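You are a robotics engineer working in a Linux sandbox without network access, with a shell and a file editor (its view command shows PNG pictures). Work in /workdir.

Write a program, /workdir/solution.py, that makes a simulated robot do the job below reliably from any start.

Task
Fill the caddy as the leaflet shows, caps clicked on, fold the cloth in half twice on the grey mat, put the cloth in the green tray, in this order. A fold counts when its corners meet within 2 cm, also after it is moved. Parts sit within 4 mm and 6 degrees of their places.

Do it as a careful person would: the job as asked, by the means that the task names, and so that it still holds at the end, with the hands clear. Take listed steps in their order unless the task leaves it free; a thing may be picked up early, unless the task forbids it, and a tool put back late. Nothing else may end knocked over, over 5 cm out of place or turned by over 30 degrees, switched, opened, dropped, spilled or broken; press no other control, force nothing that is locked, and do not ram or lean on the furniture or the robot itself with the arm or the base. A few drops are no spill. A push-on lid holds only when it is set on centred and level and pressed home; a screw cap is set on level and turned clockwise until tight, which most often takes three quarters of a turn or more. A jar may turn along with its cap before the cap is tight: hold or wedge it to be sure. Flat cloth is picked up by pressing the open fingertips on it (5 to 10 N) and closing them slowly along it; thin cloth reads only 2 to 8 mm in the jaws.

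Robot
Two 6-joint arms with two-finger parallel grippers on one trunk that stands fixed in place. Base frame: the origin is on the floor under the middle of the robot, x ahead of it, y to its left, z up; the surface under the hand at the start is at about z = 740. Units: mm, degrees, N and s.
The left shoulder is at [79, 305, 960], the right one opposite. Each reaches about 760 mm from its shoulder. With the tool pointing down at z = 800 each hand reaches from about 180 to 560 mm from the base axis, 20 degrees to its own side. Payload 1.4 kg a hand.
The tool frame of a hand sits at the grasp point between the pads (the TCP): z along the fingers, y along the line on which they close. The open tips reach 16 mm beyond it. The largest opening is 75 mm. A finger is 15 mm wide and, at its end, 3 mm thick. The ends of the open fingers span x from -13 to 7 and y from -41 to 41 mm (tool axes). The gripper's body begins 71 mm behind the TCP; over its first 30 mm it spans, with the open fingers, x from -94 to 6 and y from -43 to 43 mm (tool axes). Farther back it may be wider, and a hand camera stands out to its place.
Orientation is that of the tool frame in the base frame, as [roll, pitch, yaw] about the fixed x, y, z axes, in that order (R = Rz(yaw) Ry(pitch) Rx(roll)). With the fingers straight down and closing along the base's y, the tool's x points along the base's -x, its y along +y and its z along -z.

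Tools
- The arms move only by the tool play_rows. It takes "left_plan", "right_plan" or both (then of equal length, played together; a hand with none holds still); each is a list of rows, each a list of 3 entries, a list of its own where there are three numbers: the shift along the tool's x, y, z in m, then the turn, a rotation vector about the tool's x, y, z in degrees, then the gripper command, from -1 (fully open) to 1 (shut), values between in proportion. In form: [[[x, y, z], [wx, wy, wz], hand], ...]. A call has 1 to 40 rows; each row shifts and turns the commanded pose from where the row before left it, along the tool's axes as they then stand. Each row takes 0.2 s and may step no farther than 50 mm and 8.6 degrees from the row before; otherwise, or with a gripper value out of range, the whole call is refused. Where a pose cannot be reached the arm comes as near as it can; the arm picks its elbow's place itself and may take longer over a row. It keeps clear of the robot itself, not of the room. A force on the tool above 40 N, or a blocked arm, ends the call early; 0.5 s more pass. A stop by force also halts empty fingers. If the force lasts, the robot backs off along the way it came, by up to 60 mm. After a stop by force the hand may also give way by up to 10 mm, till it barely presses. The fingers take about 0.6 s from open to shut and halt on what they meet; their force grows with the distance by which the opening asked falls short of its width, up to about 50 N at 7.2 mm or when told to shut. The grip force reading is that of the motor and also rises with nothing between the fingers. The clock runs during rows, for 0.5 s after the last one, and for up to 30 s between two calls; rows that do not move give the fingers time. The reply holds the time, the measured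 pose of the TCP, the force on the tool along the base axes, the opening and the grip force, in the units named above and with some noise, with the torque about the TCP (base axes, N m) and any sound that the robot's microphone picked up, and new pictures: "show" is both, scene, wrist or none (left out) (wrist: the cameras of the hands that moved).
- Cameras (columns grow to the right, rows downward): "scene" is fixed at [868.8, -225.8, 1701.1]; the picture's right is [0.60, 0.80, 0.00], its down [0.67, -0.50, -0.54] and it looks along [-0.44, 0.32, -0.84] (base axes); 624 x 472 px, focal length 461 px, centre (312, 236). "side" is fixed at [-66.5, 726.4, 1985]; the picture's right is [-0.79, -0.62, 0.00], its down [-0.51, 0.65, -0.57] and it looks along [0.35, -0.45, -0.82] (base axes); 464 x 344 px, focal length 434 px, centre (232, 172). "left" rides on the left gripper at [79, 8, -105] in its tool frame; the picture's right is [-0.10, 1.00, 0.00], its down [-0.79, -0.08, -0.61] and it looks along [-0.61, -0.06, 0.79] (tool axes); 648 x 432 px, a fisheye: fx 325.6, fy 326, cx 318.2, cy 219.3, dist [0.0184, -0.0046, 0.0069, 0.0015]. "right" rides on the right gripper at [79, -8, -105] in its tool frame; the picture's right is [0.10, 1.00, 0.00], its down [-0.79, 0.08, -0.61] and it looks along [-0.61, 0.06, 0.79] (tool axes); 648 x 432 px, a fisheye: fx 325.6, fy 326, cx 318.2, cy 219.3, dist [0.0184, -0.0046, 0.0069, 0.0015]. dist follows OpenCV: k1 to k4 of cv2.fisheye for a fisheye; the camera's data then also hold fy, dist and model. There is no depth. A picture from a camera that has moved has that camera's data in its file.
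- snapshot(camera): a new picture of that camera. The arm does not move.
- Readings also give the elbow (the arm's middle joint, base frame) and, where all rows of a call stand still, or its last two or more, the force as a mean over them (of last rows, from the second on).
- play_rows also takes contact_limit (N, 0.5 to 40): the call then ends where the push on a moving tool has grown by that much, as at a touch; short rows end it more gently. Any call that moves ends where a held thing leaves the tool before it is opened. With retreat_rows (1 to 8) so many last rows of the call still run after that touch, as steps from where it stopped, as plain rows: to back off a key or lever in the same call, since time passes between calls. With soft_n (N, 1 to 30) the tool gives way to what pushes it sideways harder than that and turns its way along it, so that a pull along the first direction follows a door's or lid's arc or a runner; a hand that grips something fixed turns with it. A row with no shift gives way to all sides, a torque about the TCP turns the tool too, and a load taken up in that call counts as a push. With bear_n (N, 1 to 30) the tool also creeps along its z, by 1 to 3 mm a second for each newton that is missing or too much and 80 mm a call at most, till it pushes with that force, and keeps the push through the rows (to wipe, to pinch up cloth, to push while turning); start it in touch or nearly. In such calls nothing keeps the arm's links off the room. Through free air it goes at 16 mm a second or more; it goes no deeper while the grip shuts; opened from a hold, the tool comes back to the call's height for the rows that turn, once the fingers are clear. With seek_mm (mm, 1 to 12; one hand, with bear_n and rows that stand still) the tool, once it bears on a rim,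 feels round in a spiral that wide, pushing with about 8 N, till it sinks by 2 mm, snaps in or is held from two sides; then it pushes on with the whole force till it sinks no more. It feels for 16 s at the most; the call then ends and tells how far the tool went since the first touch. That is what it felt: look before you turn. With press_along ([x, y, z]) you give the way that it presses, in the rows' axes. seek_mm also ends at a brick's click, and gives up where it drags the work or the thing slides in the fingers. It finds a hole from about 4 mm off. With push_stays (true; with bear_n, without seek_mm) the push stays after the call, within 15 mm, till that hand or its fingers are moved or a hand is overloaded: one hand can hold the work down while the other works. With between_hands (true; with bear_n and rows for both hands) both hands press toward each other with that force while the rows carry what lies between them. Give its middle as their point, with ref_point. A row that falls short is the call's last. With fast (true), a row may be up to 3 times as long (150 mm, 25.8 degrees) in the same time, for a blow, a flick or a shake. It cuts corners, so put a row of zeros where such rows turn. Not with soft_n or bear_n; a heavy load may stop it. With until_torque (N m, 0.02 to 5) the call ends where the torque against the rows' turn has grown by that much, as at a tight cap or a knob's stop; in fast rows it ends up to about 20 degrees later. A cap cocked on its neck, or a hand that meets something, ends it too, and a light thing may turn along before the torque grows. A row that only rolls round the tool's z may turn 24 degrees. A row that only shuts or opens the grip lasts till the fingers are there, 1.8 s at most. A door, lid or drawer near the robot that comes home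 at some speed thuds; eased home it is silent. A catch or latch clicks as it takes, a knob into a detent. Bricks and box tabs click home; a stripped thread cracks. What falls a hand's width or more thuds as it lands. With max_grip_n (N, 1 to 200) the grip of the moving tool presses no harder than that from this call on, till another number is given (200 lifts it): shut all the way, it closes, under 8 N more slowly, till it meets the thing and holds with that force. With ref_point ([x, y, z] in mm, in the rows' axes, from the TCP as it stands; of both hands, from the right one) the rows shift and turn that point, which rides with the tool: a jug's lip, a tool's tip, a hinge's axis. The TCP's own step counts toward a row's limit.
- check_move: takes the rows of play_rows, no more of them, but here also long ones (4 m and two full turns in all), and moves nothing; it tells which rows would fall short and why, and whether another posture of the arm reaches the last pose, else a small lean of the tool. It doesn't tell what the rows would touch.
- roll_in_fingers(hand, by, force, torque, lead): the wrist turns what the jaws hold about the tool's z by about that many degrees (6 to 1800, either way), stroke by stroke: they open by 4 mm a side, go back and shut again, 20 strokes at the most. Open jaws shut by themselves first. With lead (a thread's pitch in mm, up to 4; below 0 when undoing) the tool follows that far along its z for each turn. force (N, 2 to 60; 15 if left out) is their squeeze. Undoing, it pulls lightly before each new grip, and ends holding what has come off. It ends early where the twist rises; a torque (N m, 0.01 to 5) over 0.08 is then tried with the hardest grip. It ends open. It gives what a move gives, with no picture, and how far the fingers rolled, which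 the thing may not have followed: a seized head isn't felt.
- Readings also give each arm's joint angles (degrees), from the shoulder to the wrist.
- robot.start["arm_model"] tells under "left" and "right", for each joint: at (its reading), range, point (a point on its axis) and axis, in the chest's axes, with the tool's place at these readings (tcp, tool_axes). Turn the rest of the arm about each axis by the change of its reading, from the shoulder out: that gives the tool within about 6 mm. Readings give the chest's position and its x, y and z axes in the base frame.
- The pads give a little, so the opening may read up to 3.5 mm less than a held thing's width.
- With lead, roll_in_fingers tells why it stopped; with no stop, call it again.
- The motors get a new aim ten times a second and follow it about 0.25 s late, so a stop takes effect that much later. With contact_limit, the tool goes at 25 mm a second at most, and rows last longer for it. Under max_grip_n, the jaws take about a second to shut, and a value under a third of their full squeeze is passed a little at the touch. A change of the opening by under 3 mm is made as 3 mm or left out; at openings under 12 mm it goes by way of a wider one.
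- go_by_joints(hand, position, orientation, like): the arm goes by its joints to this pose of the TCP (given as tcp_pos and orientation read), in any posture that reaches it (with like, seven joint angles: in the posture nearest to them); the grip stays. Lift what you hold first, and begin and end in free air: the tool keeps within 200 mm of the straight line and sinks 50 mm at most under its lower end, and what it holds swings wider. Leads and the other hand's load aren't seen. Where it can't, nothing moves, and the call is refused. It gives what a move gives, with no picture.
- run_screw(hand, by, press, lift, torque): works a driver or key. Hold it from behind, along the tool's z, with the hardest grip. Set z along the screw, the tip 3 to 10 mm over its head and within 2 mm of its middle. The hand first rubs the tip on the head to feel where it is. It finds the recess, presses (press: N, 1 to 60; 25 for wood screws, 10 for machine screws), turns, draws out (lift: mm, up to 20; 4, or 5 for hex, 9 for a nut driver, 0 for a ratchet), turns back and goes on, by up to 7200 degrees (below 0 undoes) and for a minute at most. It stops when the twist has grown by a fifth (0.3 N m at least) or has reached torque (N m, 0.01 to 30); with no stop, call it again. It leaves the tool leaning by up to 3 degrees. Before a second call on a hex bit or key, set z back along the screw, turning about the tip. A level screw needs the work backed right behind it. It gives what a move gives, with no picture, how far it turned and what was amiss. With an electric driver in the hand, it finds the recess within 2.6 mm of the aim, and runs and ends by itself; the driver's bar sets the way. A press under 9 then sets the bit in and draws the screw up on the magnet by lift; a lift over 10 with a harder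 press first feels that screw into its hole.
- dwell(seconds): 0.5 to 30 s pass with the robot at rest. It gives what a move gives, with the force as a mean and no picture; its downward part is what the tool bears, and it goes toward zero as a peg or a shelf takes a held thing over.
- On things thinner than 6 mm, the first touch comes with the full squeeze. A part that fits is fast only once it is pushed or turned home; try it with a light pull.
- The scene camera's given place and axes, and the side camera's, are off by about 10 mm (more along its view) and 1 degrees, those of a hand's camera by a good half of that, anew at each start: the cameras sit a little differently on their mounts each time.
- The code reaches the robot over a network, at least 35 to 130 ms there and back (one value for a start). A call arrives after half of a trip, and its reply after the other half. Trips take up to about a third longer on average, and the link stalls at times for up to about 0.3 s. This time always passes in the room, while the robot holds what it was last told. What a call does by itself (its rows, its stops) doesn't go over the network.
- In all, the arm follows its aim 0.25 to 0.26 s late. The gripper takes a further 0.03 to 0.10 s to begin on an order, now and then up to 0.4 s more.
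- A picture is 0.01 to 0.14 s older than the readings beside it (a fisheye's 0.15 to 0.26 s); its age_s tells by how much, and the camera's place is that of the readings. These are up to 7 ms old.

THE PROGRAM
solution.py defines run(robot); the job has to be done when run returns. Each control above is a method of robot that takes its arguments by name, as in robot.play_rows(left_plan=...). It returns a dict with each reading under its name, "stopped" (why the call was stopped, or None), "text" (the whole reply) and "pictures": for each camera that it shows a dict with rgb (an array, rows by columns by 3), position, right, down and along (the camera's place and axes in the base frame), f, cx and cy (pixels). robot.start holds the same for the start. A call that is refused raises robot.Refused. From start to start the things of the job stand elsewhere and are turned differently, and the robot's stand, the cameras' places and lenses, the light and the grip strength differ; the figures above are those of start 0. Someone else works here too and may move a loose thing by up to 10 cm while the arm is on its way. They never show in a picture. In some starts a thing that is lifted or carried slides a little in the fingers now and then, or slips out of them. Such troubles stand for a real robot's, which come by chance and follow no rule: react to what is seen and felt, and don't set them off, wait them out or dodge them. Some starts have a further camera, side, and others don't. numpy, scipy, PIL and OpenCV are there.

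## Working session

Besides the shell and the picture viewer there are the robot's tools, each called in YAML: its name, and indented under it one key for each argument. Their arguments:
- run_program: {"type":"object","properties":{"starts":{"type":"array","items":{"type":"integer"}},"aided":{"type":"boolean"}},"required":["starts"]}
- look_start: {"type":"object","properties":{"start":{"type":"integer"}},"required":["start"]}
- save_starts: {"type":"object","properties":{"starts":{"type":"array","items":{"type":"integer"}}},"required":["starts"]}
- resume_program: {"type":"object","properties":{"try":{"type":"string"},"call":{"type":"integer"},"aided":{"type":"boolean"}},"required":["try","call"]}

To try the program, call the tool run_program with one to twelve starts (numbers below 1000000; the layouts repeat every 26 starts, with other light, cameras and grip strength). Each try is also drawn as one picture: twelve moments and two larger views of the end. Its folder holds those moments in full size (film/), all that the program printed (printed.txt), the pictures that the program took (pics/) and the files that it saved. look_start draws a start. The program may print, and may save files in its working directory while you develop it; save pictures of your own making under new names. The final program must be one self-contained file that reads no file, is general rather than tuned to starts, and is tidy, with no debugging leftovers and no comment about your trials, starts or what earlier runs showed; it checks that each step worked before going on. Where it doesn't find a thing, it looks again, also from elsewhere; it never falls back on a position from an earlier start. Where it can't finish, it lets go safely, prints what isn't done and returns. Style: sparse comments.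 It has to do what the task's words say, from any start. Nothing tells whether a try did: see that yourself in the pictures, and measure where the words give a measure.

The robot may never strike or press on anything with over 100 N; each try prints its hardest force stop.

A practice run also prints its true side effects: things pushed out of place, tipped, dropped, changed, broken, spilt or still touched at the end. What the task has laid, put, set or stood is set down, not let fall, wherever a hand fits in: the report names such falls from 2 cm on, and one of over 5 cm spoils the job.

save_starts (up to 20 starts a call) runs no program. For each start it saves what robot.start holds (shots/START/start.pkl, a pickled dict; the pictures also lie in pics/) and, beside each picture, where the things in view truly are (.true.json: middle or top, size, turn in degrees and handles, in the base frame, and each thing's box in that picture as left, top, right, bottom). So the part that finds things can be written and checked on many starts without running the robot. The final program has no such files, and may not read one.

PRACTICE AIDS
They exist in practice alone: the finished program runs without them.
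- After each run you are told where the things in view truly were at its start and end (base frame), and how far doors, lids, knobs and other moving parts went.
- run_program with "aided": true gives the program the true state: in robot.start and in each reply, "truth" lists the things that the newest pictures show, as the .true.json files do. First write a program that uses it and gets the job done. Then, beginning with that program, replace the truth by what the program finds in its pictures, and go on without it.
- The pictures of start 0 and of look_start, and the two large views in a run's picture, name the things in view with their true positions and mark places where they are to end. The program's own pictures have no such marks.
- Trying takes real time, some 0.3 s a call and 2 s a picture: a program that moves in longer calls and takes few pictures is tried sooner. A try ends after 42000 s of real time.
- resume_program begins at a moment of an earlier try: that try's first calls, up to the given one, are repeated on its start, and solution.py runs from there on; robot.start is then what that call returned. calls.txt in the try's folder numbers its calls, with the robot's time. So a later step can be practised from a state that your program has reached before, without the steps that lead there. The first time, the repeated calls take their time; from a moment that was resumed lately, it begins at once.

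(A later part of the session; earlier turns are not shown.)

```bash
cd /workdir && cat src/m_cloth*
```

```text
SIDE = 308.
HAND = {'left': 1, 'right': -1}
PEEL = [(-178, 80, 50, 40), (-130, 98, 52, 5), (-66, 68, 46, -35), (-20, 20, 26, -45)]
WALL = Pose([-99.5, 0, 14])


class Folder(Pincher):
    """Folds the cloth and puts it into the tray."""

    def near_corners(self):
        """The left and the right corner of the edge that faces the robot."""
        views, (x, y, _) = [], self.mat.p
        for arm in self.arms * 3:
            views += self.tour(arm, self.on_mat(-80, 60 * HAND[arm.side]), 4)
            with suppress(Stuck):
                outline, cut = cloth_outline(views, Map(x - 260, x + 300, y - 320, y + 320, 2), MAT + 2)
                corners = corners_of(outline)
                left, right = map(level, np.roll(corners, -np.argmax(corners @ [-1, 1]), 0)[:2])
                if not cut.any() and abs(norm(left - right) - SIDE) < 25:
                    self.park(arm)
                    return {self.left: left, self.right: right}
        raise Stuck('the cloth was not found lying open')

    def holding(self, arm, spot, way, pitch=0., also=(), lean=0.):
        """The pose that brings the held cloth to a spot."""
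        pose = lambda shifts: self.posture(arm, spot, way, arm.facing, range(-60, 61, 3), pitch, 10, shifts, range(-40, 41, 10), False, lean=lean)
        with suppress(Stuck):
            return pose(also)
        return pose(())

    def pick(self, arm, corner, edges, depth, layers, facings):
        """Looks at a corner, whose edges face two ways, and scoops it up; returns its place and whether it is held."""
        def place():
            options = []
            for twist, facing in product(range(-40, 41, 8), facings):
                with suppress(Stuck):
                    way = rot(2, twist) @ -unit(sum(edges))
                    tool, width = self.astride(arm, corner, way, facing, depth, layers)
                    options.append((slant(tool) ** 2 + .7 * (layers * twist) ** 2 + 500 * (facing != facings[0]), facing, tool, way, width))
            if not options:
                raise Stuck('the cloth is out of reach')
            _, arm.facing, *stance = min(options, key=lambda option: option[0])
            return stance

        for aside in (0, 30, 0, -30, 0):
            tool, _, width = place()
            with suppress(Stuck):
                self.hover(arm, tool.shifted(abs(aside) * UP - aside * level(tool.R[:, 0], 0)), width)
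            view = self.look(arm)
            seen = cloth_corner([view], corner, *edges, self.ground(corner) + 2 * layers - 1, 60)
            self.tell('end ' + arm.side, seen, view)  # dev
            if seen is not None:
                miss = seen - corner
                corner = seen if layers == 1 else corner + miss * min(.4, 4 / max(norm(miss), 1))
                if not aside and (layers > 1 or norm(miss) < 15):
                    break
        facings = [arm.facing]
        tool, way, width = place()
        if jaw(width) != arm.grip:
            self.grip(arm, width)
        return corner, way, self.scoop(arm, tool, way, layers)

    def unroll(self, hinges, layers):
        """Sets the held pleats down, each at a spot and facing a way; the front finger lets go, and the rear one combs and presses them flat."""
        low, wide = 4 + 3 * layers, 42
        tools = {arm: self.holding(arm, spot + low * UP, way, also=[(norm(self.insets[arm]) + 6 + 4 * layers) * way], lean=K('lean', 6)) for arm, (spot, way) in hinges.items()}
        rears = {arm: TIP - [0, np.copysign(wide / 2, tools[arm].R[:, 1] @ way), 0] for arm, (_, way) in hinges.items()}

        def poses(short, *ups):
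            return {arm: [(tools[arm] * Pose(TIP - rears[arm])).shifted(max(norm(self.insets[arm]) - short, 0) * way + up * UP) for up in ups]
                    for arm, (_, way) in hinges.items()}

        persist(self.carry, {arm: [tool] for arm, tool in tools.items()}, free=False)
        for arm, tool in tools.items():
            persist(self.settle, arm, (tool * Pose(TIP)).p, TIP, 1.5, 2)
        self.tell('laid%.0f' % slant(tool)); self.rear('laid', hinges)  # dev
        comb = K('comb', 1) if layers > 1 else -2
        persist(self.play, {arm: [arm.order] for arm in hinges}, [jaw(13)])
        persist(self.carry, poses(np.inf, comb, comb), 6, wide)
        for arm, (tool,) in poses(np.inf, comb).items():
            self.settle(arm, (tool * Pose(rears[arm])).p, rears[arm], 1.5, 1)
        self.rear('open', hinges)  # dev
        for short in K('combs', (12,)) if layers > 1 else K('comb1', (19, 12)):
            self.carry(poses(short, comb, comb, 1 - low), 5, free=False)
            self.play({arm: np.linspace(arm.order, self.bearing_on(arm, -K('iron', 1.5) * UP, rears[arm]), 4)[1:] for arm in hinges})
            self.rear('iron', hinges)  # dev
            self.carry(poses(short, 3, 3), 5, free=False)
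        for arm in hinges:
            self.rise(arm)
        self.rear('up', hinges, layers > 1)  # dev

    def facings(self, arm, edge):
        """The ways round in which a hand may take its corner to lay it at an edge."""
        hand = arm.facing = HAND[arm.side]
        with suppress(Stuck):
            if slant(self.holding(arm, (edge * Pose([0, hand * SIDE / 2, 7])).p, edge.R @ heading(45 * hand))) < 25:
                return -hand, hand
        return [-hand]

    def take_corners(self, corners, edge):
        """Each hand takes a near corner and they pull the edge between them taut."""
        axes = rot(2, bearing(corners[self.left] - corners[self.right]) - 90)
        (ahead, left, _), insets = axes.T, {}
        for more in (0, 0, 4, 4, 12, 20):
            for arm in [arm for arm in self.arms if arm not in insets]:
                hand = HAND[arm.side]
                corners[arm], _, held = self.pick(arm, corners[arm], (-ahead, hand * left), K('h', 30) - 2 * hand + more, 1, self.facings(arm, edge))
                if held:
                    insets[arm] = level(arm.grasp - corners[arm], 0) @ axes
                else:
                    self.rise(arm)
            if len(insets) == 2:
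                down = {arm: arm.tool() for arm in self.arms}
                with suppress(Slipped):
                    self.carry({arm: [down[arm].shifted(30 * UP + HAND[arm.side] * left * shift) for shift in (0, 12)] for arm in self.arms}, free=False)
                log('   insets', *[v[:2].round() for v in insets.values()], 'span %.0f' % ((self.tip(self.left) - self.tip(self.right)) @ left))  # dev
                insets = {arm: inset for arm, inset in insets.items() if arm.opening > HELD + .15}
                if len(insets) == 2:
                    self.insets, self.span = insets, norm(self.tip(self.left) - self.tip(self.right))
                    return
                self.carry({arm: [down[arm].shifted((3 if arm in insets else 30) * UP)] for arm in self.arms})
        raise Stuck('a corner of the cloth could not be picked up')

    def site(self):
        """Where the cloth's far edge is to lie, and the arm that then best reaches both its ends."""
        options = []
        for arm, x, y, yaw in product(self.arms, (15, 0, -15, -30), (-8, 7, 22), (0, -10, 10)):
            edge = self.mat * flat(x, y, 0, yaw)
            left, right = edge.carry(np.array([[0, SIDE / 2, 0], [0, -SIDE / 2, 0]]))
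            tilt = lambda arm, spot, yaw, facing, *leans: slant(self.posture(arm, spot, edge.R @ heading(yaw), facing, *leans, width=60, twists=(-15, 0, 15)))
            cost = (x / 6) ** 4 + .3 * (y - 7) ** 2 + 2 * yaw ** 2 + 4 * max(445 - min(left[0], right[0]), 0) ** 2 + .7 * max(right[0] - 520, 0) ** 2
            with suppress(Stuck):
                if all(cost < option[0] for option in options):
                    tilts = np.array([tilt(self.left, left + 20 * heading(60), 45, -1), 2.5 * tilt(arm, left, -135, 1, [0]), tilt(arm, right, -45, 1)])
                    options.append((cost + tilts @ tilts, edge, arm))
        return min(options, key=lambda option: option[0], default=(0, self.mat, self.left))[1:]

    def far_corners(self, corners, radius):
        left = unit(corners[self.left] - corners[self.right])
        for arm in self.arms:
            view = self.look(arm)
            seen = cloth_corner([view], corners[arm], np.cross(left, UP), HAND[arm.side] * left, MAT + 1, radius)
            self.tell('far ' + arm.side, seen, view)  # dev
            corners[arm] = corners[arm] if seen is None else seen
        log('  at', *(self.mat.inv().carry(np.array(list(corners.values())))[:, :2].round()))  # dev
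        return Pose(sum(corners.values()) / 2, rot(2, bearing(corners[self.left] - corners[self.right]) - 90))

    def stretched(self, edge, back, up, yaw):
        """Where each hand holds its corner, and the way it faces, so far back and up from where the held edge is to lie."""
        return {arm: ((edge * Pose([-back - self.insets[arm][0], HAND[arm.side] * self.span / 2 - K('bias', 3), up])).p,
                      edge.R @ heading(HAND[arm.side] * yaw)) for arm in self.arms}

    def spread(self, edge, *vias):
        self.carry({arm: [self.holding(arm, *self.stretched(edge, *via)[arm]) for via in vias] for arm in self.arms}, 12, free=False)

    def fold_once(self):
        """Both hands take the near corners, draw the cloth to the near part of the mat and lay them on the far ones."""
        self.fixtures[0] = box(-2000, 2000, -2000, 2000, 0, TABLE + 22)
        goal, self.peeler = self.site()
        log('   site', (self.mat.inv() * goal).p[:2], round(bearing(goal.R[:, 0])), self.peeler.side)  # dev
        self.take_corners(self.near_corners(), goal)
        goal = goal * flat(-5, 6, 0, 5)
        corners = {arm: (goal * Pose([20, HAND[arm.side] * SIDE / 2, 0])).p for arm in self.arms}
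        self.spread(goal, (50, 235, 0))
        miss = (goal.inv() * self.far_corners(corners, 70)).p
        self.spread(goal * flat(-np.clip(miss[0], 10, 70), -np.clip(miss[1], -30, 30), 0), (50, 235, 0), (105, 165, 0))
        self.spread(self.far_corners(corners, 70), (135, 130, 10), (65, 62, 32))
        edge = self.far_corners(corners, 40)
        self.spread(edge, (20, 22, 45))
        self.unroll(self.stretched(edge, K('short', 4), 0, 45), 1)
        self.ends = corners
        self.tell('opened')  # dev
        self.even_up(self.peeler, corners[self.left], edge.R.T[:2], K('in1', 9), K('close1', 9), 20)

    def fold_again(self):
        """One hand peels the left end over: first toward the crease, which flips the end, then out to the right corners."""
        arm, corner, target = self.peeler, self.ends[self.left], self.ends[self.right]
        across = unit(target - corner)
        ahead = np.cross(UP, across)
        self.park(self.other(arm))
        for depth in K('deep', (35, 39, 46)):
            corner, way, held = self.pick(arm, corner, (ahead, -across), depth, 2, [1])
            down = arm.tool()
            persist(self.carry, {arm: [down.shifted(22 * UP + 5 * way), self.holding(arm, level(arm.grasp + 42 * way, MAT + 38), way)]}, 12)
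            view = self.look(arm)
            self.tell('raised', None, view)  # dev
            if held and not self.left_behind(view, corner + 25 * way, way):
                break
            persist(self.carry, {arm: [down.shifted(22 * UP + 5 * way), down.shifted(2 * UP)]}, 8, free=False)
            persist(self.carry, {arm: [down.shifted(4 * UP - way * depth / 2)]}, 5, depth)
            self.rise(arm)
        else:
            raise Stuck('the two left corners could not be picked up')
        inset = self.insets[arm] = level(arm.grasp - corner, 0)
        out = unit(ahead + across)
        hinge = target + (inset @ ahead + K('hx', -2)) * ahead - (inset @ across - K('hy', 0)) * across
        hinge -= out * np.interp(slant(self.holding(arm, hinge + 10 * UP, out)), [5, 15, 45], K('hu', [2, 8, 15]))
        log('   inset %.0f %.0f' % (inset @ ahead, inset @ across))  # dev
        self.carry({arm: [self.holding(arm, hinge + on * across - back * ahead + up * UP, rot(2, -yaw) @ across) for on, back, up, yaw in K('peel', PEEL)]}, K('step', 12))
        self.unroll({arm: (hinge, out)}, 2)
        jut = self.even_up(self.right, target, (ahead, across), K('in2', -1), K('close', 6))
        self.stack = target + np.clip(jut - 5, 0, 6) * out, (ahead, across)

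    def even_up(self, arm, corner, edges, inset, leeway, radius=32):
        """Slides the top layer till its tip lies on the corner below, so far inside it; returns how far any layer juts out."""
        out, jut = unit(sum(edges)), 0.
        self.park(self.other(arm))
        with suppress(Stuck):
            for tries_left in range(K('slides', 4), -1, -1):
                view = self.watch(arm, corner - 15 * out)
                outmost, top = cloth_corner([view], corner, *edges, corner[2] + 3, 30), top_corner(view, corner, out, radius)
                self.tell('above', None, view); C = self.corners(); lo, hi = (2, 3) if norm(C[0] - C[1]) < 150 else (3, 0) if norm(C[3] - corner) < 100 else (2, 1)  # dev
                uv = lambda p: None if p is None else (np.array([out, np.cross(UP, out)]) @ (p - C[lo])).round()  # dev
                log('    c%d%d' % (lo, hi), uv(corner), 'outmost', uv(outmost), 'top', uv(top), uv(C[hi])); top = level(C[hi], corner[2]) if K('truth', 0) else top  # dev
                jut = 0. if outmost is None else (outmost - corner) @ out
                if top is None or not tries_left:
                    break
                spare = max(jut - 6, 0) if jut and norm(outmost - top) > 8 else 0
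                shift = corner + np.clip((top - corner) @ out, -inset - spare, -inset) * out - top
                if norm(shift) < leeway:
                    break
                self.pat(arm, top - 28 * out + 4 * UP, out, K('fs', 1.), shift * min(1, 18 / norm(shift)))
        return jut

    def left_behind(self, view, corner, inward, share=.5):
        """Tells whether a picture still shows cloth where a corner lay."""
        spots = corner + np.concatenate([depth * rot(2, np.arange(-30, 31, 10)) @ unit(inward) for depth in (12, 15, 18)])
        log('   blue %.2f' % blueness(view, spots), view.sees(spots).sum())  # dev
        return blueness(view, spots) > share

    def tray_place(self):
        return flat(*self.tray.pose.p[:2], TABLE, (bearing(self.tray.pose.R[:, 0]) + 45) % 90 - 45)

    def tray_grip(self, place, goal):
        """The poses in which the right hand holds the tray's near wall before and after it has slid, and turned as far as may be."""
        arm, options, shift = self.right, [], goal.p - place.p
        for facing in (1, -1):
            with suppress(Stuck):
                tool = self.posture(arm, (place * WALL).p, place.R[:, 0], facing, also=[40 * UP, 1.1 * shift, shift + 40 * UP], width=26, skip=[self.tray])
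                for part in (1, .5, 0):
                    end = Pose(goal.p, rot(2, part * bearing(goal.R[:, 0] @ place.R)) @ place.R) * place.inv() * tool
                    options += [(slant(tool) - 60 * part - 5 * facing, tool, end)] * bool(slack(arm.joints(end)) > 2)
        if not options:
            raise Stuck('the tray is out of reach')
        return min(options, key=lambda option: option[0])[1:]

    def shift_tray(self, goal):
        arm = self.right
        for attempt in range(5):
            self.park(self.left)
            place = self.tray_place()
            if norm(goal.p - place.p) < 22 + 2 * attempt and abs(bearing(goal.R[:, 0] @ place.R)) < 11 + 3 * attempt:
                return
            tool, end = self.tray_grip(place, goal)
            self.grip(arm, 26)
            self.travel(arm, arm.joints(tool * Pose(-35 * UP)))
            self.settle(arm, (tool * Pose(TIP - 30 * UP)).p, TIP, 2)
            with suppress(Halted):
                self.glide(arm, tool, 10)
                self.grip(arm, 0, 6, max_grip_n=12)
                self.glide(arm, end, 8, False)
            self.tray.pose = (end * tool.inv() * self.tray.pose).shifted(level(self.tip(arm) - (end * Pose(TIP)).p, 0))
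            self.grip(arm, 26)
            self.glide(arm, arm.tool() * Pose(-40 * UP))
            self.find(self.tray)
            log('   tray tilt %.0f' % slant(tool), (self.tray_place().p - goal.p)[:2].round(), '%.0f -> %.0f (%.0f)' % tuple(bearing(p.R[:, 0]) for p in (place, self.tray_place(), goal)))  # dev
        raise Stuck('the tray could not be slid along')

    def dock(self, corner):
        """A place for the tray beside the mat, within reach and with its diagonal toward the pack."""
        y = self.on_mat(0, -322)[1]
        easy, utmost = SHOULDER['right'][0] + np.sqrt(np.square([490, 512]) - (y - SHOULDER['right'][1]) ** 2)
        x = np.clip(self.tray.pose.p[0], min(corner[0] + 70, easy), np.clip(corner[0] + 70, easy, utmost))
        return flat(x, y, TABLE, np.clip(.4 * (bearing([x, y] - corner[:2]) + 45), -14, 0))

    def trailing(self, spot, way, vias):
        """Poses, so far back and up from a spot, in which the right hand holds the corners along the slope of the pack behind them."""
        return [self.holding(self.right, spot - back * way + up * UP, np.cross(UP, way), pitch=K('pitch', 27) + up * K('slope', .25)) for back, up in vias]

    def all_lifted(self, corner, edges):
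        """The left camera looks under the lifted corners for one that has stayed."""
        out, stayed = unit(sum(edges)), False
        with suppress(Stuck):
            view = self.watch(self.left, corner, 80 * edges[0] - 330 * edges[1] + 250 * UP)
            self.tell('lifted', None, view)  # dev
            stayed = self.left_behind(view, corner - 3 * out, rot(2, -12) @ -out, .8)
        self.park(self.left)
        return not stayed

    def nip(self, corner, edges):
        """The right hand takes the very tips of the corners between its fingers, which twists them but leaves no crease."""
        arm, out = self.right, unit(sum(edges))
        arm.facing = -1
        grip = lambda spot, width: self.posture(arm, spot, np.cross(UP, out), -1, [0], K('pitch', 27), width, [40 * UP], (0, -8, 8, -16, 16))
        for depth, force in zip(K('d', (6, 9, 12, 16)), K('fn', (3.5, 6, 8, 8))):
            self.hover(arm, grip(corner - depth * out, 70), 70)
            view = self.look(arm)
            outmost = cloth_corner([view], corner, *edges, MAT + 5)
            self.tell('stack', [corner] + [outmost] * (outmost is not None), view)  # dev
            outmost = corner if outmost is None else outmost
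            spot = corner - depth * out
            width = np.clip(26 + 2.83 * max(edges @ (outmost - spot)), 50, 72)
            self.grip(arm, width)
            if self.straddle(arm, grip(spot, width), force):
                self.tell('gripped')  # dev
                down, lift = arm.tool(), self.trailing(level(self.tip(arm)), out, K('lift', [(0, 20), (6, 45), (20, 70)]))
                with suppress(Slipped):
                    self.carry({arm: lift}, 8)
                    if arm.opening > HELD and self.all_lifted(corner, edges):
                        return
                    self.carry({arm: lift[::-1] + [down.shifted(2 * UP)]}, 8, free=False)
            self.carry({arm: [arm.tool()] * 4}, 5, 45)
            self.rise(arm)
        raise Stuck('the corners of the pack could not be picked up')

    def tow(self):
        """Draws the pack low over the rim into the tray, so that the upper layers ride along, and lets go."""
        arm, start, tray = self.right, level(self.tip(self.right), TABLE + 4), self.tray_place()
        way = tray.R @ heading(-45)
        skew = bearing(tray.p + 112 * way - start) - bearing(way)
        spot = level(tray.p + K('corner', 110) * rot(2, np.clip(skew / 4, -3, 3)) @ way, TABLE + 4)
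        last, high = rot(2, -skew / 3) @ way, K('high', 75)
        first = spot - 105 * last - start
        log('   drape skew %.0f' % skew, 'tilt %.0f' % slant(self.trailing(spot, way, [(0, 7)])[0]))  # dev
        self.carry({arm: self.trailing(start, unit(first), [(-25, high), (20 - norm(first), high)])
                    + self.trailing(spot, last, [(85, high - 15), (30, 35)]) + self.trailing(spot, way, [(0, K('drop', 7))])}, 12)
        self.turned = rot(2, bearing(way) + skew / 4 + 45)  # dev
        self.tell('down')  # dev
        self.grip(arm, 28)
        spot = level(self.tip(arm), TABLE + 4)
        self.carry({arm: self.trailing(spot, way, [(0, 22), (0, 57)])})
        self.tell('freed')  # dev
        return spot, way

    def flatten(self, corner, out):
        """Pats the corners down if they stand up, which shows from a slant, and evens them up."""
        edges = rot(2, np.array([45, -45])) @ out
        for back in K('pats', (20, 12)):
            views = [self.watch(self.right, corner, offset) for offset in (170 * (UP - out), 200 * UP)]
            tips = [cloth_corner([view], corner + 20 * out, *edges, corner[2], 70) for view in views]
            self.tell('aslant', None, views[0])  # dev
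            if tips[1] is None:
                return
            tips[0] = corner + 60 * out if tips[0] is None else tips[0]
            slopes = [(tip - view.pose.p) @ out / (view.pose.p - corner)[2] for tip, view in zip(tips, views)]
            height = (tips[1] - tips[0]) @ out / (slopes[1] - slopes[0])
            log('    height %.0f' % height, (self.corners()[[2, 1, 0, 3], 2] - corner[2]).round())  # dev
            if height < K('stand', 17):
                self.even_up(self.right, level(tips[1], corner[2]), edges, K('in3', 6), K('close3', 11))
                return
            self.pat(self.right, corner - back * out + 3 * UP, out)
            self.tell('patted')  # dev

    def stow(self):
        """The right hand draws the tray within reach, tows the pack into it and slides it back."""
        corner, edges = self.stack
        self.find(self.tray)
        home = self.tray_place()
        self.shift_tray(self.dock(corner))
        self.nip(corner, edges)
        corner, out = self.tow()
        with suppress(Stuck):
            self.flatten(corner, out)
        self.shift_tray(home)
        if blueness(self.find(self.tray), self.tray.pose.carry(circle(0, 0, 8, 45))) < .8:
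            raise Stuck('the cloth does not lie in the tray')
```

```bash
cd /workdir && cut -c1-200 runs/158_start53/out.txt | tail -30; echo ------; cut -c1-200 runs/158_start59/out.txt | tail -40
```

```text
   put cost 4 left tilt 66 q5 -57 q6 36
   hold 0.73 [ 0.4 -0.4 -0.1] [-0.4 -0.2  1. ] 36.0
    refit caddy 0.83 moved [ 1.4 -0.4  0.6] err [ 0.2 -0.1 -0.2] tilt 0
   hold 0.84 [0.2 0.2 0. ] [-0.3 -0.6  0.7] 36.0
    refit caddy 0.80 moved [-0.2 -0.3  0.3] err [ 0.  -0.4  0.1] tilt 0
   miss [ 1.9  0.5 -2. ] skew 0.9
   hold 0.84 [ 0.3  0.3 -0. ] [-0.3 -0.6  0.6] 36.0
    refit caddy 0.81 moved [-0.2  0.5 -0.2] err [-0.2  0.1 -0.1] tilt 0
   miss [-0.7  0.9 -1.3] skew 1.0
   dip [ 2.   1.8 20.7] -1.2
   dip [ 4.8 -3.5 17.1] 2.4
   dip [ 5.1 -3.7 16.7] 2.9
   dip [ 6.  -3.9 16.6] 2.9
   dip [-0.1 -4.4  7.3] 12.4
   lowered [ 1.5 -2.8  4.4]
   lowered [ 3.8 -2.6  3.1]
bottle 1 109
    refit caddy 0.85 moved [-0.8 -0.  -0.5] err [-0.9  0.1 -0.6] tilt 0
    seated? [ 1.1  2.3 -0. ] tilt 4.7 bottle 0.97 moved [ 1.4  2.1 -0. ] err [-0.3  0.7 -2.9] tilt 0
    refit caddy 0.92 moved [-0.5  0.2  0.1] err [-1.4  0.3 -0.6] tilt 0
    seated? [0.6 0.3 0. ] tilt 1.1 bottle 0.87 moved [0.7 0.3 0. ] err [-1.4 -0.7 -2.7] tilt 0
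CLEARED
   site [-30.  -8.] 6 right
end left     126 c3  154, 169,  1| -298, -79,  0| -293, -94,  2| 306 289 top 16 34.0 75.2 err -1.1,-1.1
     pin [29. -3.]
     pinch left tilt 30 z -2.2 -0.6 -> 1.5 inner slid 5.3 opening 1.2
end right    138 c3  154, 169,  1| -271, -89,  6| -293, -94,  2| 289 289 top 16 1.2 38.0 err 0.2,-1.3
     pin [32. -3.]
     pinch right tilt 3 z -2.0 -0.6 -> -0.9 inner slid 1.1 opening 2.0
STUCK the cloth is out of reach take_corners carry
------
VARIANT {}
STUCK the left camera could not be calibrated
```

```bash
cd /workdir && cat src/e_calib.py src/h_survey.py src/n_run.py
```

```text
def match_features(views):
    """Points seen in three or more views: for each sighting its view, pixel, point and blur."""
    sift = cv2.SIFT_create(1500, contrastThreshold=.015, enable_precise_upscale=True)
    spots, sizes, looks = [], [], []
    for view in views:
        keys, look = sift.detectAndCompute(cv2.cvtColor(view.rgb, cv2.COLOR_RGB2GRAY), cv2.erode(view.clear, np.ones((9, 9))))
        spots.append(np.array([k.pt for k in keys]))
        sizes.append([k.size for k in keys])
        looks.append(np.sqrt(look / look.sum(1, keepdims=True)))
    rays = [view.lens.rays(uv) for view, uv in zip(views, spots)]
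    first = np.cumsum([0] + [len(uv) for uv in spots])
    links = []
    for i, j in combinations(range(len(views)), 2):
        normals = unit(np.cross(views[i].pose.p - views[j].pose.p, rays[i] @ views[i].pose.R.T))
        likeness = (looks[i] @ looks[j].T) * (np.abs(normals @ views[j].pose.R @ rays[j].T) < .1)
        a, b = np.arange(len(likeness)), likeness.argmax(1)
        best, mutual = likeness[a, b], likeness.argmax(0)[b] == a
        likeness[a, b] = 0
        good = mutual & (1 - best < .55 * (1 - likeness.max(1)))
        a, b = a[good], b[good]
        if len(a) >= 15:
            _, agree = cv2.findEssentialMat(rays[i][a, :2] / rays[i][a, 2:], rays[j][b, :2] / rays[j][b, 2:], np.eye(3), cv2.RANSAC, .99, .003)
            if agree is not None and agree.sum() >= 12:
                links.append(np.c_[a + first[i], b + first[j]][agree.ravel() > 0])
    if not links:
        raise Stuck('the pictures have nothing in common')
    links = np.concatenate(links)
    _, point = sparse.csgraph.connected_components(sparse.coo_matrix((np.ones(len(links)), links.T), shape=(first[-1],) * 2), False)
    keep = np.bincount(point)[point] >= 3
    shot = np.repeat(np.arange(len(views)), np.diff(first))
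    return shot[keep], np.concatenate(spots)[keep], np.unique(point[keep], return_inverse=True)[1], .25 + .04 * np.concatenate(sizes)[keep]


def block_rows(blocks, columns, width):
    n, height, k = blocks.shape
    rows = np.repeat(np.arange(n * height), k)
    return sparse.csr_matrix((blocks.ravel(), (rows, np.repeat(columns, height, 0).ravel())), shape=(n * height, width))


def find_mat(views):
    grid = Map(120, 950, -650, 500, 6)
    size = lambda x, y: np.maximum(np.abs(x), np.abs(y)) - MAT_HALF
    pattern = lambda x, y: share(np.abs(size(x, y) - 9) < 9) - share(np.abs(size(x, y) + 9) < 9) - share(size(x, y) < 0)
    found = []
    for z in MAT + np.arange(-36, 37, 9):
        white = consensus(np.clip((grid.layers(views, z).min(-1) - .72) * 8, -1, 1), least=2)
        found.append((*grid.peaks(*grid.search([(white, 300, pattern)], np.arange(-45, 45, 1.5)), 1, 1)[0], z))
    score, x, y, yaw, z = max(found)
    if score < 1.5:
        raise Stuck('the grey mat was not found')
    return flat(x, y, z, yaw)


class Calibration:
    """Bundle adjustment of an arm's joint offsets, camera and stand, from features and the edges of the mat."""

    def __init__(self, arm, views):
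        self.arm, self.views, self.given = arm, views, arm.lens.K.copy()
        self.shot, self.uv, self.point, self.blur = match_features(views)
        self.angles = np.array([view.q for view in views])
        self.spread = np.r_[.01, [2.] * 5, [5.] * 3, [.5] * 3, [.5] * 4, [30.] * 3, [3.] * 3, [.05] * self.angles.size]
        self.x = np.zeros(len(self.spread))
        self.stand = Pose()
        self.gather = sparse.csr_matrix((np.ones(len(self.point)), (self.point, np.arange(len(self.point)))))
        eyes = self.cameras(self.x)[self.shot]
        ray = (eyes.R @ arm.lens.rays(self.uv)[..., None])[..., 0]
        across = np.eye(3) - ray[:, :, None] * ray[:, None, :]
        self.points = np.linalg.solve(self.total(across) + 1e-6 * np.eye(3), self.total(across @ eyes.p[..., None]))[..., 0]

    def total(self, values):
        return (self.gather @ values.reshape(len(self.point), -1)).reshape((-1,) + values.shape[1:])

    def cameras(self, x):
        arm, foot = self.arm, SHOULDER[self.arm.side]
        arm.offsets, arm.lens.K = x[:6].copy(), self.given + x[12:16]
        arm.mount = Pose(MOUNT[arm.side][0] + x[6:9], turn(x[9:12]) @ MOUNT[arm.side][1])
        arm.base = self.stand * Pose(foot + x[16:19], turn(x[19:22])) * Pose(-foot)
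        return arm.tool(self.angles + x[22:].reshape(-1, 6)) * arm.mount

    def slopes(self, eyes, shot, points):
        """Pixels of points, their slopes by the point and by the cameras, and the columns of the latter."""
        lens, eyes = self.arm.lens, eyes[shot]
        reach = points - eyes.p
        local = (reach[:, None] @ eyes.R)[:, 0]
        seen = lens.pixels(local)
        by_point = np.stack([(lens.pixels(local + 1e-3 * e) - seen) / 1e-3 for e in np.eye(3)], -1) @ eyes.inv().R
        by_lens = [((seen - lens.K[2:]) / lens.K[:2])[:, None] * np.eye(2), np.ones((len(seen), 1, 1)) * np.eye(2)]
        columns = np.c_[6 * shot[:, None] + np.arange(6), np.tile(self.angles.size + np.arange(4), (len(seen), 1))]
        return seen, by_point, np.concatenate([-by_point, np.cross(by_point, reach[:, None])] + by_lens, -1), columns

    def mat_terms(self, eyes, mat, reach):
        found = []
        for shot, view in enumerate(self.views):
            outline = placed(rim(rectangle(-MAT_HALF, MAT_HALF, -MAT_HALF, MAT_HALF, 0), 8), mat)
            outline[np.sum((view.pose.p - outline[:, 0]) * outline[:, 2], 1) > 0, 0, 2] = TABLE
            uv, normal, strength = view.edges(outline, reach)
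            inner, outer = (sample(view.colour, uv + k * normal) for k in (-3.5, 3.5))
            good = (strength > .05) & (np.ptp(inner, axis=1) < .25 * inner.max(1)) & (outer.min(1) > .55) & (inner.min(1) > .2)
            found.append((np.full(good.sum(), shot), outline[good, 0], uv[good], normal[good]))
        shot, points, uv, normal = map(np.concatenate, zip(*found))
        seen, _, by_eye, columns = self.slopes(eyes, shot, points)
        miss = np.sum((seen - uv) * normal, 1)
        weight = 1 / (1 + (miss / (.4 * reach)) ** 2) / .7
        self.mat_miss = miss
        return block_rows(weight[:, None, None] * (normal[:, None] @ by_eye), columns, self.angles.size + 4), weight * miss

    def step(self, leeway, mat=None, reach=2):
        moved = [self.cameras(self.x + 1e-4 * e) for e in np.eye(len(self.x))]
        eyes = self.cameras(self.x)
        motion = np.array([np.c_[m.p - eyes.p, np.radians(turn_of(m.R @ eyes.inv().R))].ravel() for m in moved]).T / 1e-4
        motion = np.r_[motion, np.eye(len(self.x))[12:16]]
        seen, by_point, by_eye, columns = self.slopes(eyes, self.shot, self.points[self.point])
        self.miss = norm(seen - self.uv)
        weight = (1 / (1 + (self.miss / (leeway * self.blur)) ** 2) / self.blur)[:, None, None]
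        A = block_rows(weight * by_eye, columns, len(motion))
        B = block_rows(weight * by_point, 3 * self.point[:, None] + np.arange(3), self.points.size)
        error = ((seen - self.uv) * weight[:, 0]).ravel()
        self.loose = np.linalg.inv(self.total(weight ** 2 * np.swapaxes(by_point, 1, 2) @ by_point) + 1e-4 * np.eye(3))
        V, W = sparse.bsr_matrix((self.loose, np.arange(len(self.points)), np.arange(len(self.points) + 1))), A.T @ B
        H, pull = A.T @ A - W @ V @ W.T, A.T @ error - W @ (V @ (B.T @ error))
        if mat:
            C, miss = self.mat_terms(eyes, mat, reach)
            H, pull = H + C.T @ C, pull + C.T @ miss
        self.H = motion.T @ H.toarray() @ motion + np.diag(self.spread ** -2)
        change = -np.linalg.solve(self.H, motion.T @ pull + self.x / self.spread ** 2)
        self.x += change
        self.points -= (V @ (B.T @ error + W.T @ (motion @ change))).reshape(-1, 3)
        self.cameras(self.x)
        for view, q in zip(self.views, self.angles + self.x[22:].reshape(-1, 6)):
            view.q = q
            view.update()

    def solve(self, mat=None):
        """Calibrates the arm. The mat, where another arm has found it, ties both to one frame."""
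        whites = np.array([view.white() for view in self.views])
        self.arm.lens.cast = np.median(whites / whites.mean(1, keepdims=True), 0).astype(np.float32)
        for leeway in (40, 20, 10, 6, 4, 3):
            self.step(leeway)
        own = find_mat(self.views)
        mat = mat or Pose([*own.p[:2], MAT], own.R)
        self.stand = mat * flat(0, 0, 0, 90 * round(bearing((mat.inv() * own).R[:, 0]) / 90)) * own.inv()
        self.points = self.stand.carry(self.points)
        self.step(3)
        for reach in (14, 10, 6, 4, 3, 2, 2):
            self.step(max(reach, 2), mat, reach)
        if np.median(self.miss) > 1 or np.sum(np.abs(self.mat_miss) < 1) < 20 * len(self.views):
            raise Stuck('the pictures do not fit together')
        return mat

    def undo(self):
        self.stand = Pose()
        self.cameras(0 * self.x)

    def landmarks(self):
        return self.points[(np.trace(self.loose, axis1=1, axis2=2) < 4) & (self.total(1. * (self.miss < 1)) >= 3)]
def spot_cloth(picture):
    """Rough place of the cloth in a picture of a fixed camera."""
    red, green, blue = np.moveaxis(picture['rgb'].astype(float), -1, 0)
    count, _, stats, centres = cv2.connectedComponentsWithStats(np.uint8((blue > 1.5 * red) & (blue > 1.1 * green) & (blue > 50)))
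    if count < 2 or stats[1:, 4].max() < (picture['f'] / 15) ** 2:
        return None
    u, v = (centres[1 + stats[1:, 4].argmax()] - [picture['cx'], picture['cy']]) / picture['f']
    ray = np.array(picture['along']) + u * np.array(picture['right']) + v * np.array(picture['down'])
    return picture['position'] + ray * (MAT - picture['position'][2]) / ray[2]


class Survey(Motion):
    """Calibrates the arms and keeps track of what is on the table."""

    def outlooks(self, arm, centre, count, scatter=140.):
        """Joint angles, unlike one another, at which the hand's camera looks down on a part of the table."""
        draw = lambda low, high: self.chance.uniform(low, high, 8000)
        tools = Pose(np.c_[draw(260, 620), centre[1] + draw(-260, 260), draw(925, 1060)], aim(draw(-70, 70), draw(-20, 45), draw(-25, 25)))
        q, eye, ray = arm.joints(tools), (tools * arm.mount).p, tools.R @ unit([-.45, 0, .9])
        miss = norm((eye + ray * ((TABLE - eye[:, 2:]) / ray[:, 2:]) - centre)[:, :2])
        good = np.nonzero((slack(q) > 6) & (ray[:, 2] < -.4) & (q[:, 1] > -25))[0]
        good = good[np.argsort(miss[good])][:600]
        good = good[gap(self.obstacles(arm) + self.other(arm).solids(), arm.balls(q[good], OPEN, arm.load())) > 25]
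        q = q[good[:max(np.sum(miss[good] < scatter), 3 * count)]]
        picked = [0]
        while len(picked) < min(count, len(q)):
            picked.append(int(norm((q[:, None] - q[picked]) * [1.5, 1, 1, 1, 1.5, .7]).min(1).argmax()))
        return list(q[picked]) if len(q) else []

    def tour(self, arm, centre, count, scatter=140.):
        self.park(self.other(arm))
        stops, views = self.outlooks(arm, centre, count, scatter), []
        while stops:
            self.travel(arm, stops.pop(int(np.argmin([norm(q - arm.q) for q in stops]))))
            views.append(self.look(arm))
        return views

    def calibrate(self):
        self.fixtures = [box(170, 2000, -2000, 2000, 0, 875)]
        self.park(self.right)
        self.park(self.left)
        cameras = [name for name in ('scene', 'side') if name in self.robot.start['pictures']]
        spots = (spot_cloth(self.robot.snapshot(camera=name)['pictures'][name]) for name in cameras * 2)
        middle = next((spot for spot in spots if spot is not None), None)
        if middle is None:
            raise Stuck('the cloth was not found')
        self.fixtures += [box(765, 2000, -2000, 2000, 0, 2000), box(-2000, 2000, middle[1] + 710, 2000, 0, 2000)]
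        self.mat, self.views, self.landmarks = None, {}, []
        for arm, side in ((self.left, 230), (self.right, -120)):
            for attempt in range(3):
                self.views[arm] = self.tour(arm, middle + [40, side, 0], 18 + 4 * attempt, 160)
                calibration = Calibration(arm, self.views[arm])
                try:
                    self.mat = calibration.solve(self.mat)
                    break
                except Stuck:
                    calibration.undo()
            else:
                raise Stuck(f'the {arm.side} camera could not be calibrated')
            self.landmarks += list(calibration.landmarks())

    def on_mat(self, x, y, z=0.):
        return self.mat.carry(np.array([[x, y, z]], float))[0]

    def locate(self, thing, views, quorum=.6):
        """Searches the views for a thing, and again in case most of them have it hidden; tells whether it was found."""
        x, y, _ = self.mat.p
        grid = Map(x - 300, x + 400, y - 560, y + 60, 4) if thing.shape is TRAY else Map(x - 290, x + 310, y - 150, y + 590, 2)
        contents = [other for other in self.things if thing in (other.base, other.base and other.base.base)]
        best, others = (None, .55), self.scenery([thing] + contents)
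        for guess in guesses(thing, views, grid, [marker.colour for marker in self.markers if marker.base], quorum):
            middle = (guess * Pose(thing.shape.middle)).p
            near = sorted((view for view in views if view.sees(middle[None])[0]), key=lambda view: norm(view.pose.p - middle))
            riders = [solid.at(guess * thing.pose.inv()) for other in contents for solid in other.solids()]
            found = fit(thing.shape, guess, near[:6], [10, 10, 3, 1, 1, 10], others=others + riders, about=middle)
            if found[1] > best[1] and gap(others, carry_balls(found[0], thing.shape.balls)) > -6:
                best = found
        if best[0]:
            self.shift(thing, best[0])
            thing.base = None
        return best[0] is not None or quorum > .5 and self.locate(thing, views, .15)

    def shift(self, thing, pose):
        """Moves a thing, with all that sits in it."""
        for other in self.things:
            if other.base is thing:
                self.shift(other, pose * thing.pose.inv() * other.pose)
        thing.pose = pose

    def furnish(self):
        self.mat = self.mat * flat(0, 0, 0, -90 * round(bearing(self.mat.R[:, 0]) / 90))
        self.caddy, self.tray = Thing('caddy', CADDY), Thing('tray', TRAY, 'green')
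        self.bottle, self.eraser = Thing('bottle', BOTTLE, 'orange'), Thing('eraser', ERASER, 'yellow')
        self.markers = [Thing(ink + ' marker', MARKER, ink) for ink in INKS]
        self.caps = [Thing(ink + ' cap', CAP, ink) for ink in INKS]
        self.things = [self.caddy, self.tray, self.bottle, self.eraser] + self.markers + self.caps
        points = np.array(self.landmarks)
        points = points[(points[:, 2] > TABLE + 20) & (self.mat.inv().carry(points)[:, 0] > MAT_HALF)]
        self.fixtures = [box(-2000, 2000, -2000, 2000, 0, TABLE), box(-2000, 2000, 760, 2000, -800, 1300).at(self.mat)] + boards(points, self.chance)
        for thing in self.things:
            self.locate(thing, self.views[self.right if thing is self.tray else self.left])
        for marker in self.markers:
            if marker.pose:
                level = flat(*marker.pose.p[:2], TABLE, bearing(marker.pose.R[:, 2]))
                self.fixtures += [box(start, end, -24, 24, 0, 10).at(level) for start, end in RACK_BARS]
class Job(Folder):
    def survey(self):
        self.calibrate()
        self.furnish()

    def clear_off(self):
        for arm in self.arms:
            with suppress(Stuck):
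                self.park(arm)
        self.park(self.left)

    def give_up(self):
        """Sets down whatever the hands hold, and takes them away."""
        self.rescue()
        arms = [arm for arm in self.arms if not arm.held and HELD < arm.opening < 9]
        with suppress(Stuck):
            if arms:
                self.carry({arm: [arm.tool().shifted((MAT + 35 - self.tip(arm)[2]) * UP)] for arm in arms})
        for arm in arms:
            with suppress(Stuck):
                self.grip(arm, 40)
                self.rise(arm)
        with suppress(Stuck):
            self.clear_off()


def run(robot):
    job = Job(robot)
    steps = {'finding the things': job.survey, 'filling the caddy': job.fill, 'the first fold': job.fold_once,
             'the second fold': job.fold_again, 'putting the cloth into the tray': job.stow}
    for k, step in enumerate(steps.values()):
        try:
            step()
            job.clear_off()
        except Stuck as trouble:
            job.give_up()
            print(f'Stopped, as {trouble}. Not done: ' + ', '.join(list(steps)[k:]))
            return
    print('Done')
```

```bash
cd /workdir && cat off.py; ls runs/158_start59 | head; ls runs/158_start59/pics | head -5;  ls runs/158_start59/pics | wc -l; cat t90.py | head -30
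```

```text
from lib import *
import pickle,glob,sys,time
from mont import mont
import camlib
np.set_printoptions(precision=2,suppress=True,linewidth=170)
def load(f):
    f=open(f,'rb');L=[]
    while True:
        try:L.append(pickle.load(f))
        except EOFError:return L
def start_of(d):
    st=load(d+'/log.pkl')[0][3]
    for p in st['pictures'].values(): p['rgb']=cv2.imdecode(p['png'],1)
    return st
def survey(d,side,sel=slice(None)):
    arm=Arm(side,start_of(d));V=[]
    for s,q,o,rgb in pickle.load(open(d+'/survey.pkl','rb'))[0]:
        if s==side: arm.q,arm.opening=q,o;V.append(View(arm,rgb))
    return arm,V[sel]
def cal(s,side='left'): return pickle.load(open(f'tmp/cal_{s}_{side}.pkl','rb'))
def to_world(mat,T):
    m=T['grey mat']['top'];return mat*flat(m[0],m[1],MAT).inv()
def bench(run,tag='cal',cls=None):
    f=sorted(glob.glob(f'/workdir/runs/{run}/ck_*_{tag}_*.pkl'),key=lambda f:int(f.split('ck_')[1].split('_')[0]))[-1]
    cls=cls or globals().get('Job') or Survey
    b=cls.__new__(cls);b.__dict__.update(undump(f));return b
def ortho(views,x0,x1,y0,y1,step,z=742):
    g=Map(x0,x1,y0,y1,step);L=g.layers(views,z)
    im=np.stack([consensus(L[...,k]) for k in (2,1,0)],-1)
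    return np.ascontiguousarray(np.uint8(np.clip(im[::-1,::-1]*220,0,255))),lambda p:(int((y1-p[1])/step),int((x1-p[0])/step))
def replay(run,b,call):
    """puts the bench in its state at a look of a run; returns the view"""
    d=f'/workdir/runs/{run}';L=[(n,r) for n,name,kw,r in load(d+'/log.pkl') if name!='start' and r['pictures']]
    side=[c for n,r in L if n==call for c in r['pictures']][0];k=[n for n,r in L if side in r['pictures']].index(call)
    f=sorted(glob.glob(f'{d}/pics/*_{side}.png'),key=lambda f:int(f.split('/')[-1].split('_')[0]));f=f[len(f)-sum(side in r['pictures'] for n,r in L)+k]
    arm=getattr(b,side);arm.read(dict(L)[call])
    if glob.glob(d+'/states.pkl'):
        n,_,A,T,b.true_cloth=[s for s in load(d+'/states.pkl') if s[0]==call][0];by={t.name:t for t in b.things}
        for a,(q,o,held,hold) in zip(b.arms,A): a.q,a.opening,a.held,a.hold=q,o,by.get(held),hold and Pose(*hold)
        for name,(p,R,base) in T.items(): by[name].pose,by[name].base=Pose(p,R),by.get(base)
    return View(arm,cv2.imread(f)[...,::-1].copy())
calls.txt
film
film.png
log.pkl
out.txt
pics
printed.txt
solution.py
states.pkl
text.txt
000_left.json
000_left.png
000_right.json
000_right.png
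000_scene.json
142
from off import *
import lib
lib.log=print;lib.K=lambda n,d:d
Motion.note=lambda s,tag,t,p,score=0:print(tag,'%.2f'%score)
b=bench('154_start51','survey')
for n in (439,441,443,508,510,512):
    v=replay('154_start51',b,n);print(b.sits(b.eraser,v))
    if n==443: print('plan',b.choose(b.eraser,b.takes(b.eraser),b.seat(b.eraser))[0])
for r in ('154_start35','154_start32','147_start9','147_start1'):
    b=bench(r,'survey');n=int(glob.glob(f'runs/{r}/ck_*eraser*')[0].split('ck_')[1].split('_')[0]);print(b.sits(b.eraser,replay(r,b,n)))
b=bench('154_start49','survey');c=bench('154_start49','green-marker');cap=b.caps[INKS.index('red')];cap.pose=c.caps[INKS.index('red')].pose
s=b.better_stands(b.caddy.pose);print(b.choose(b.caddy,b.takes(b.caddy),s)[0])
```

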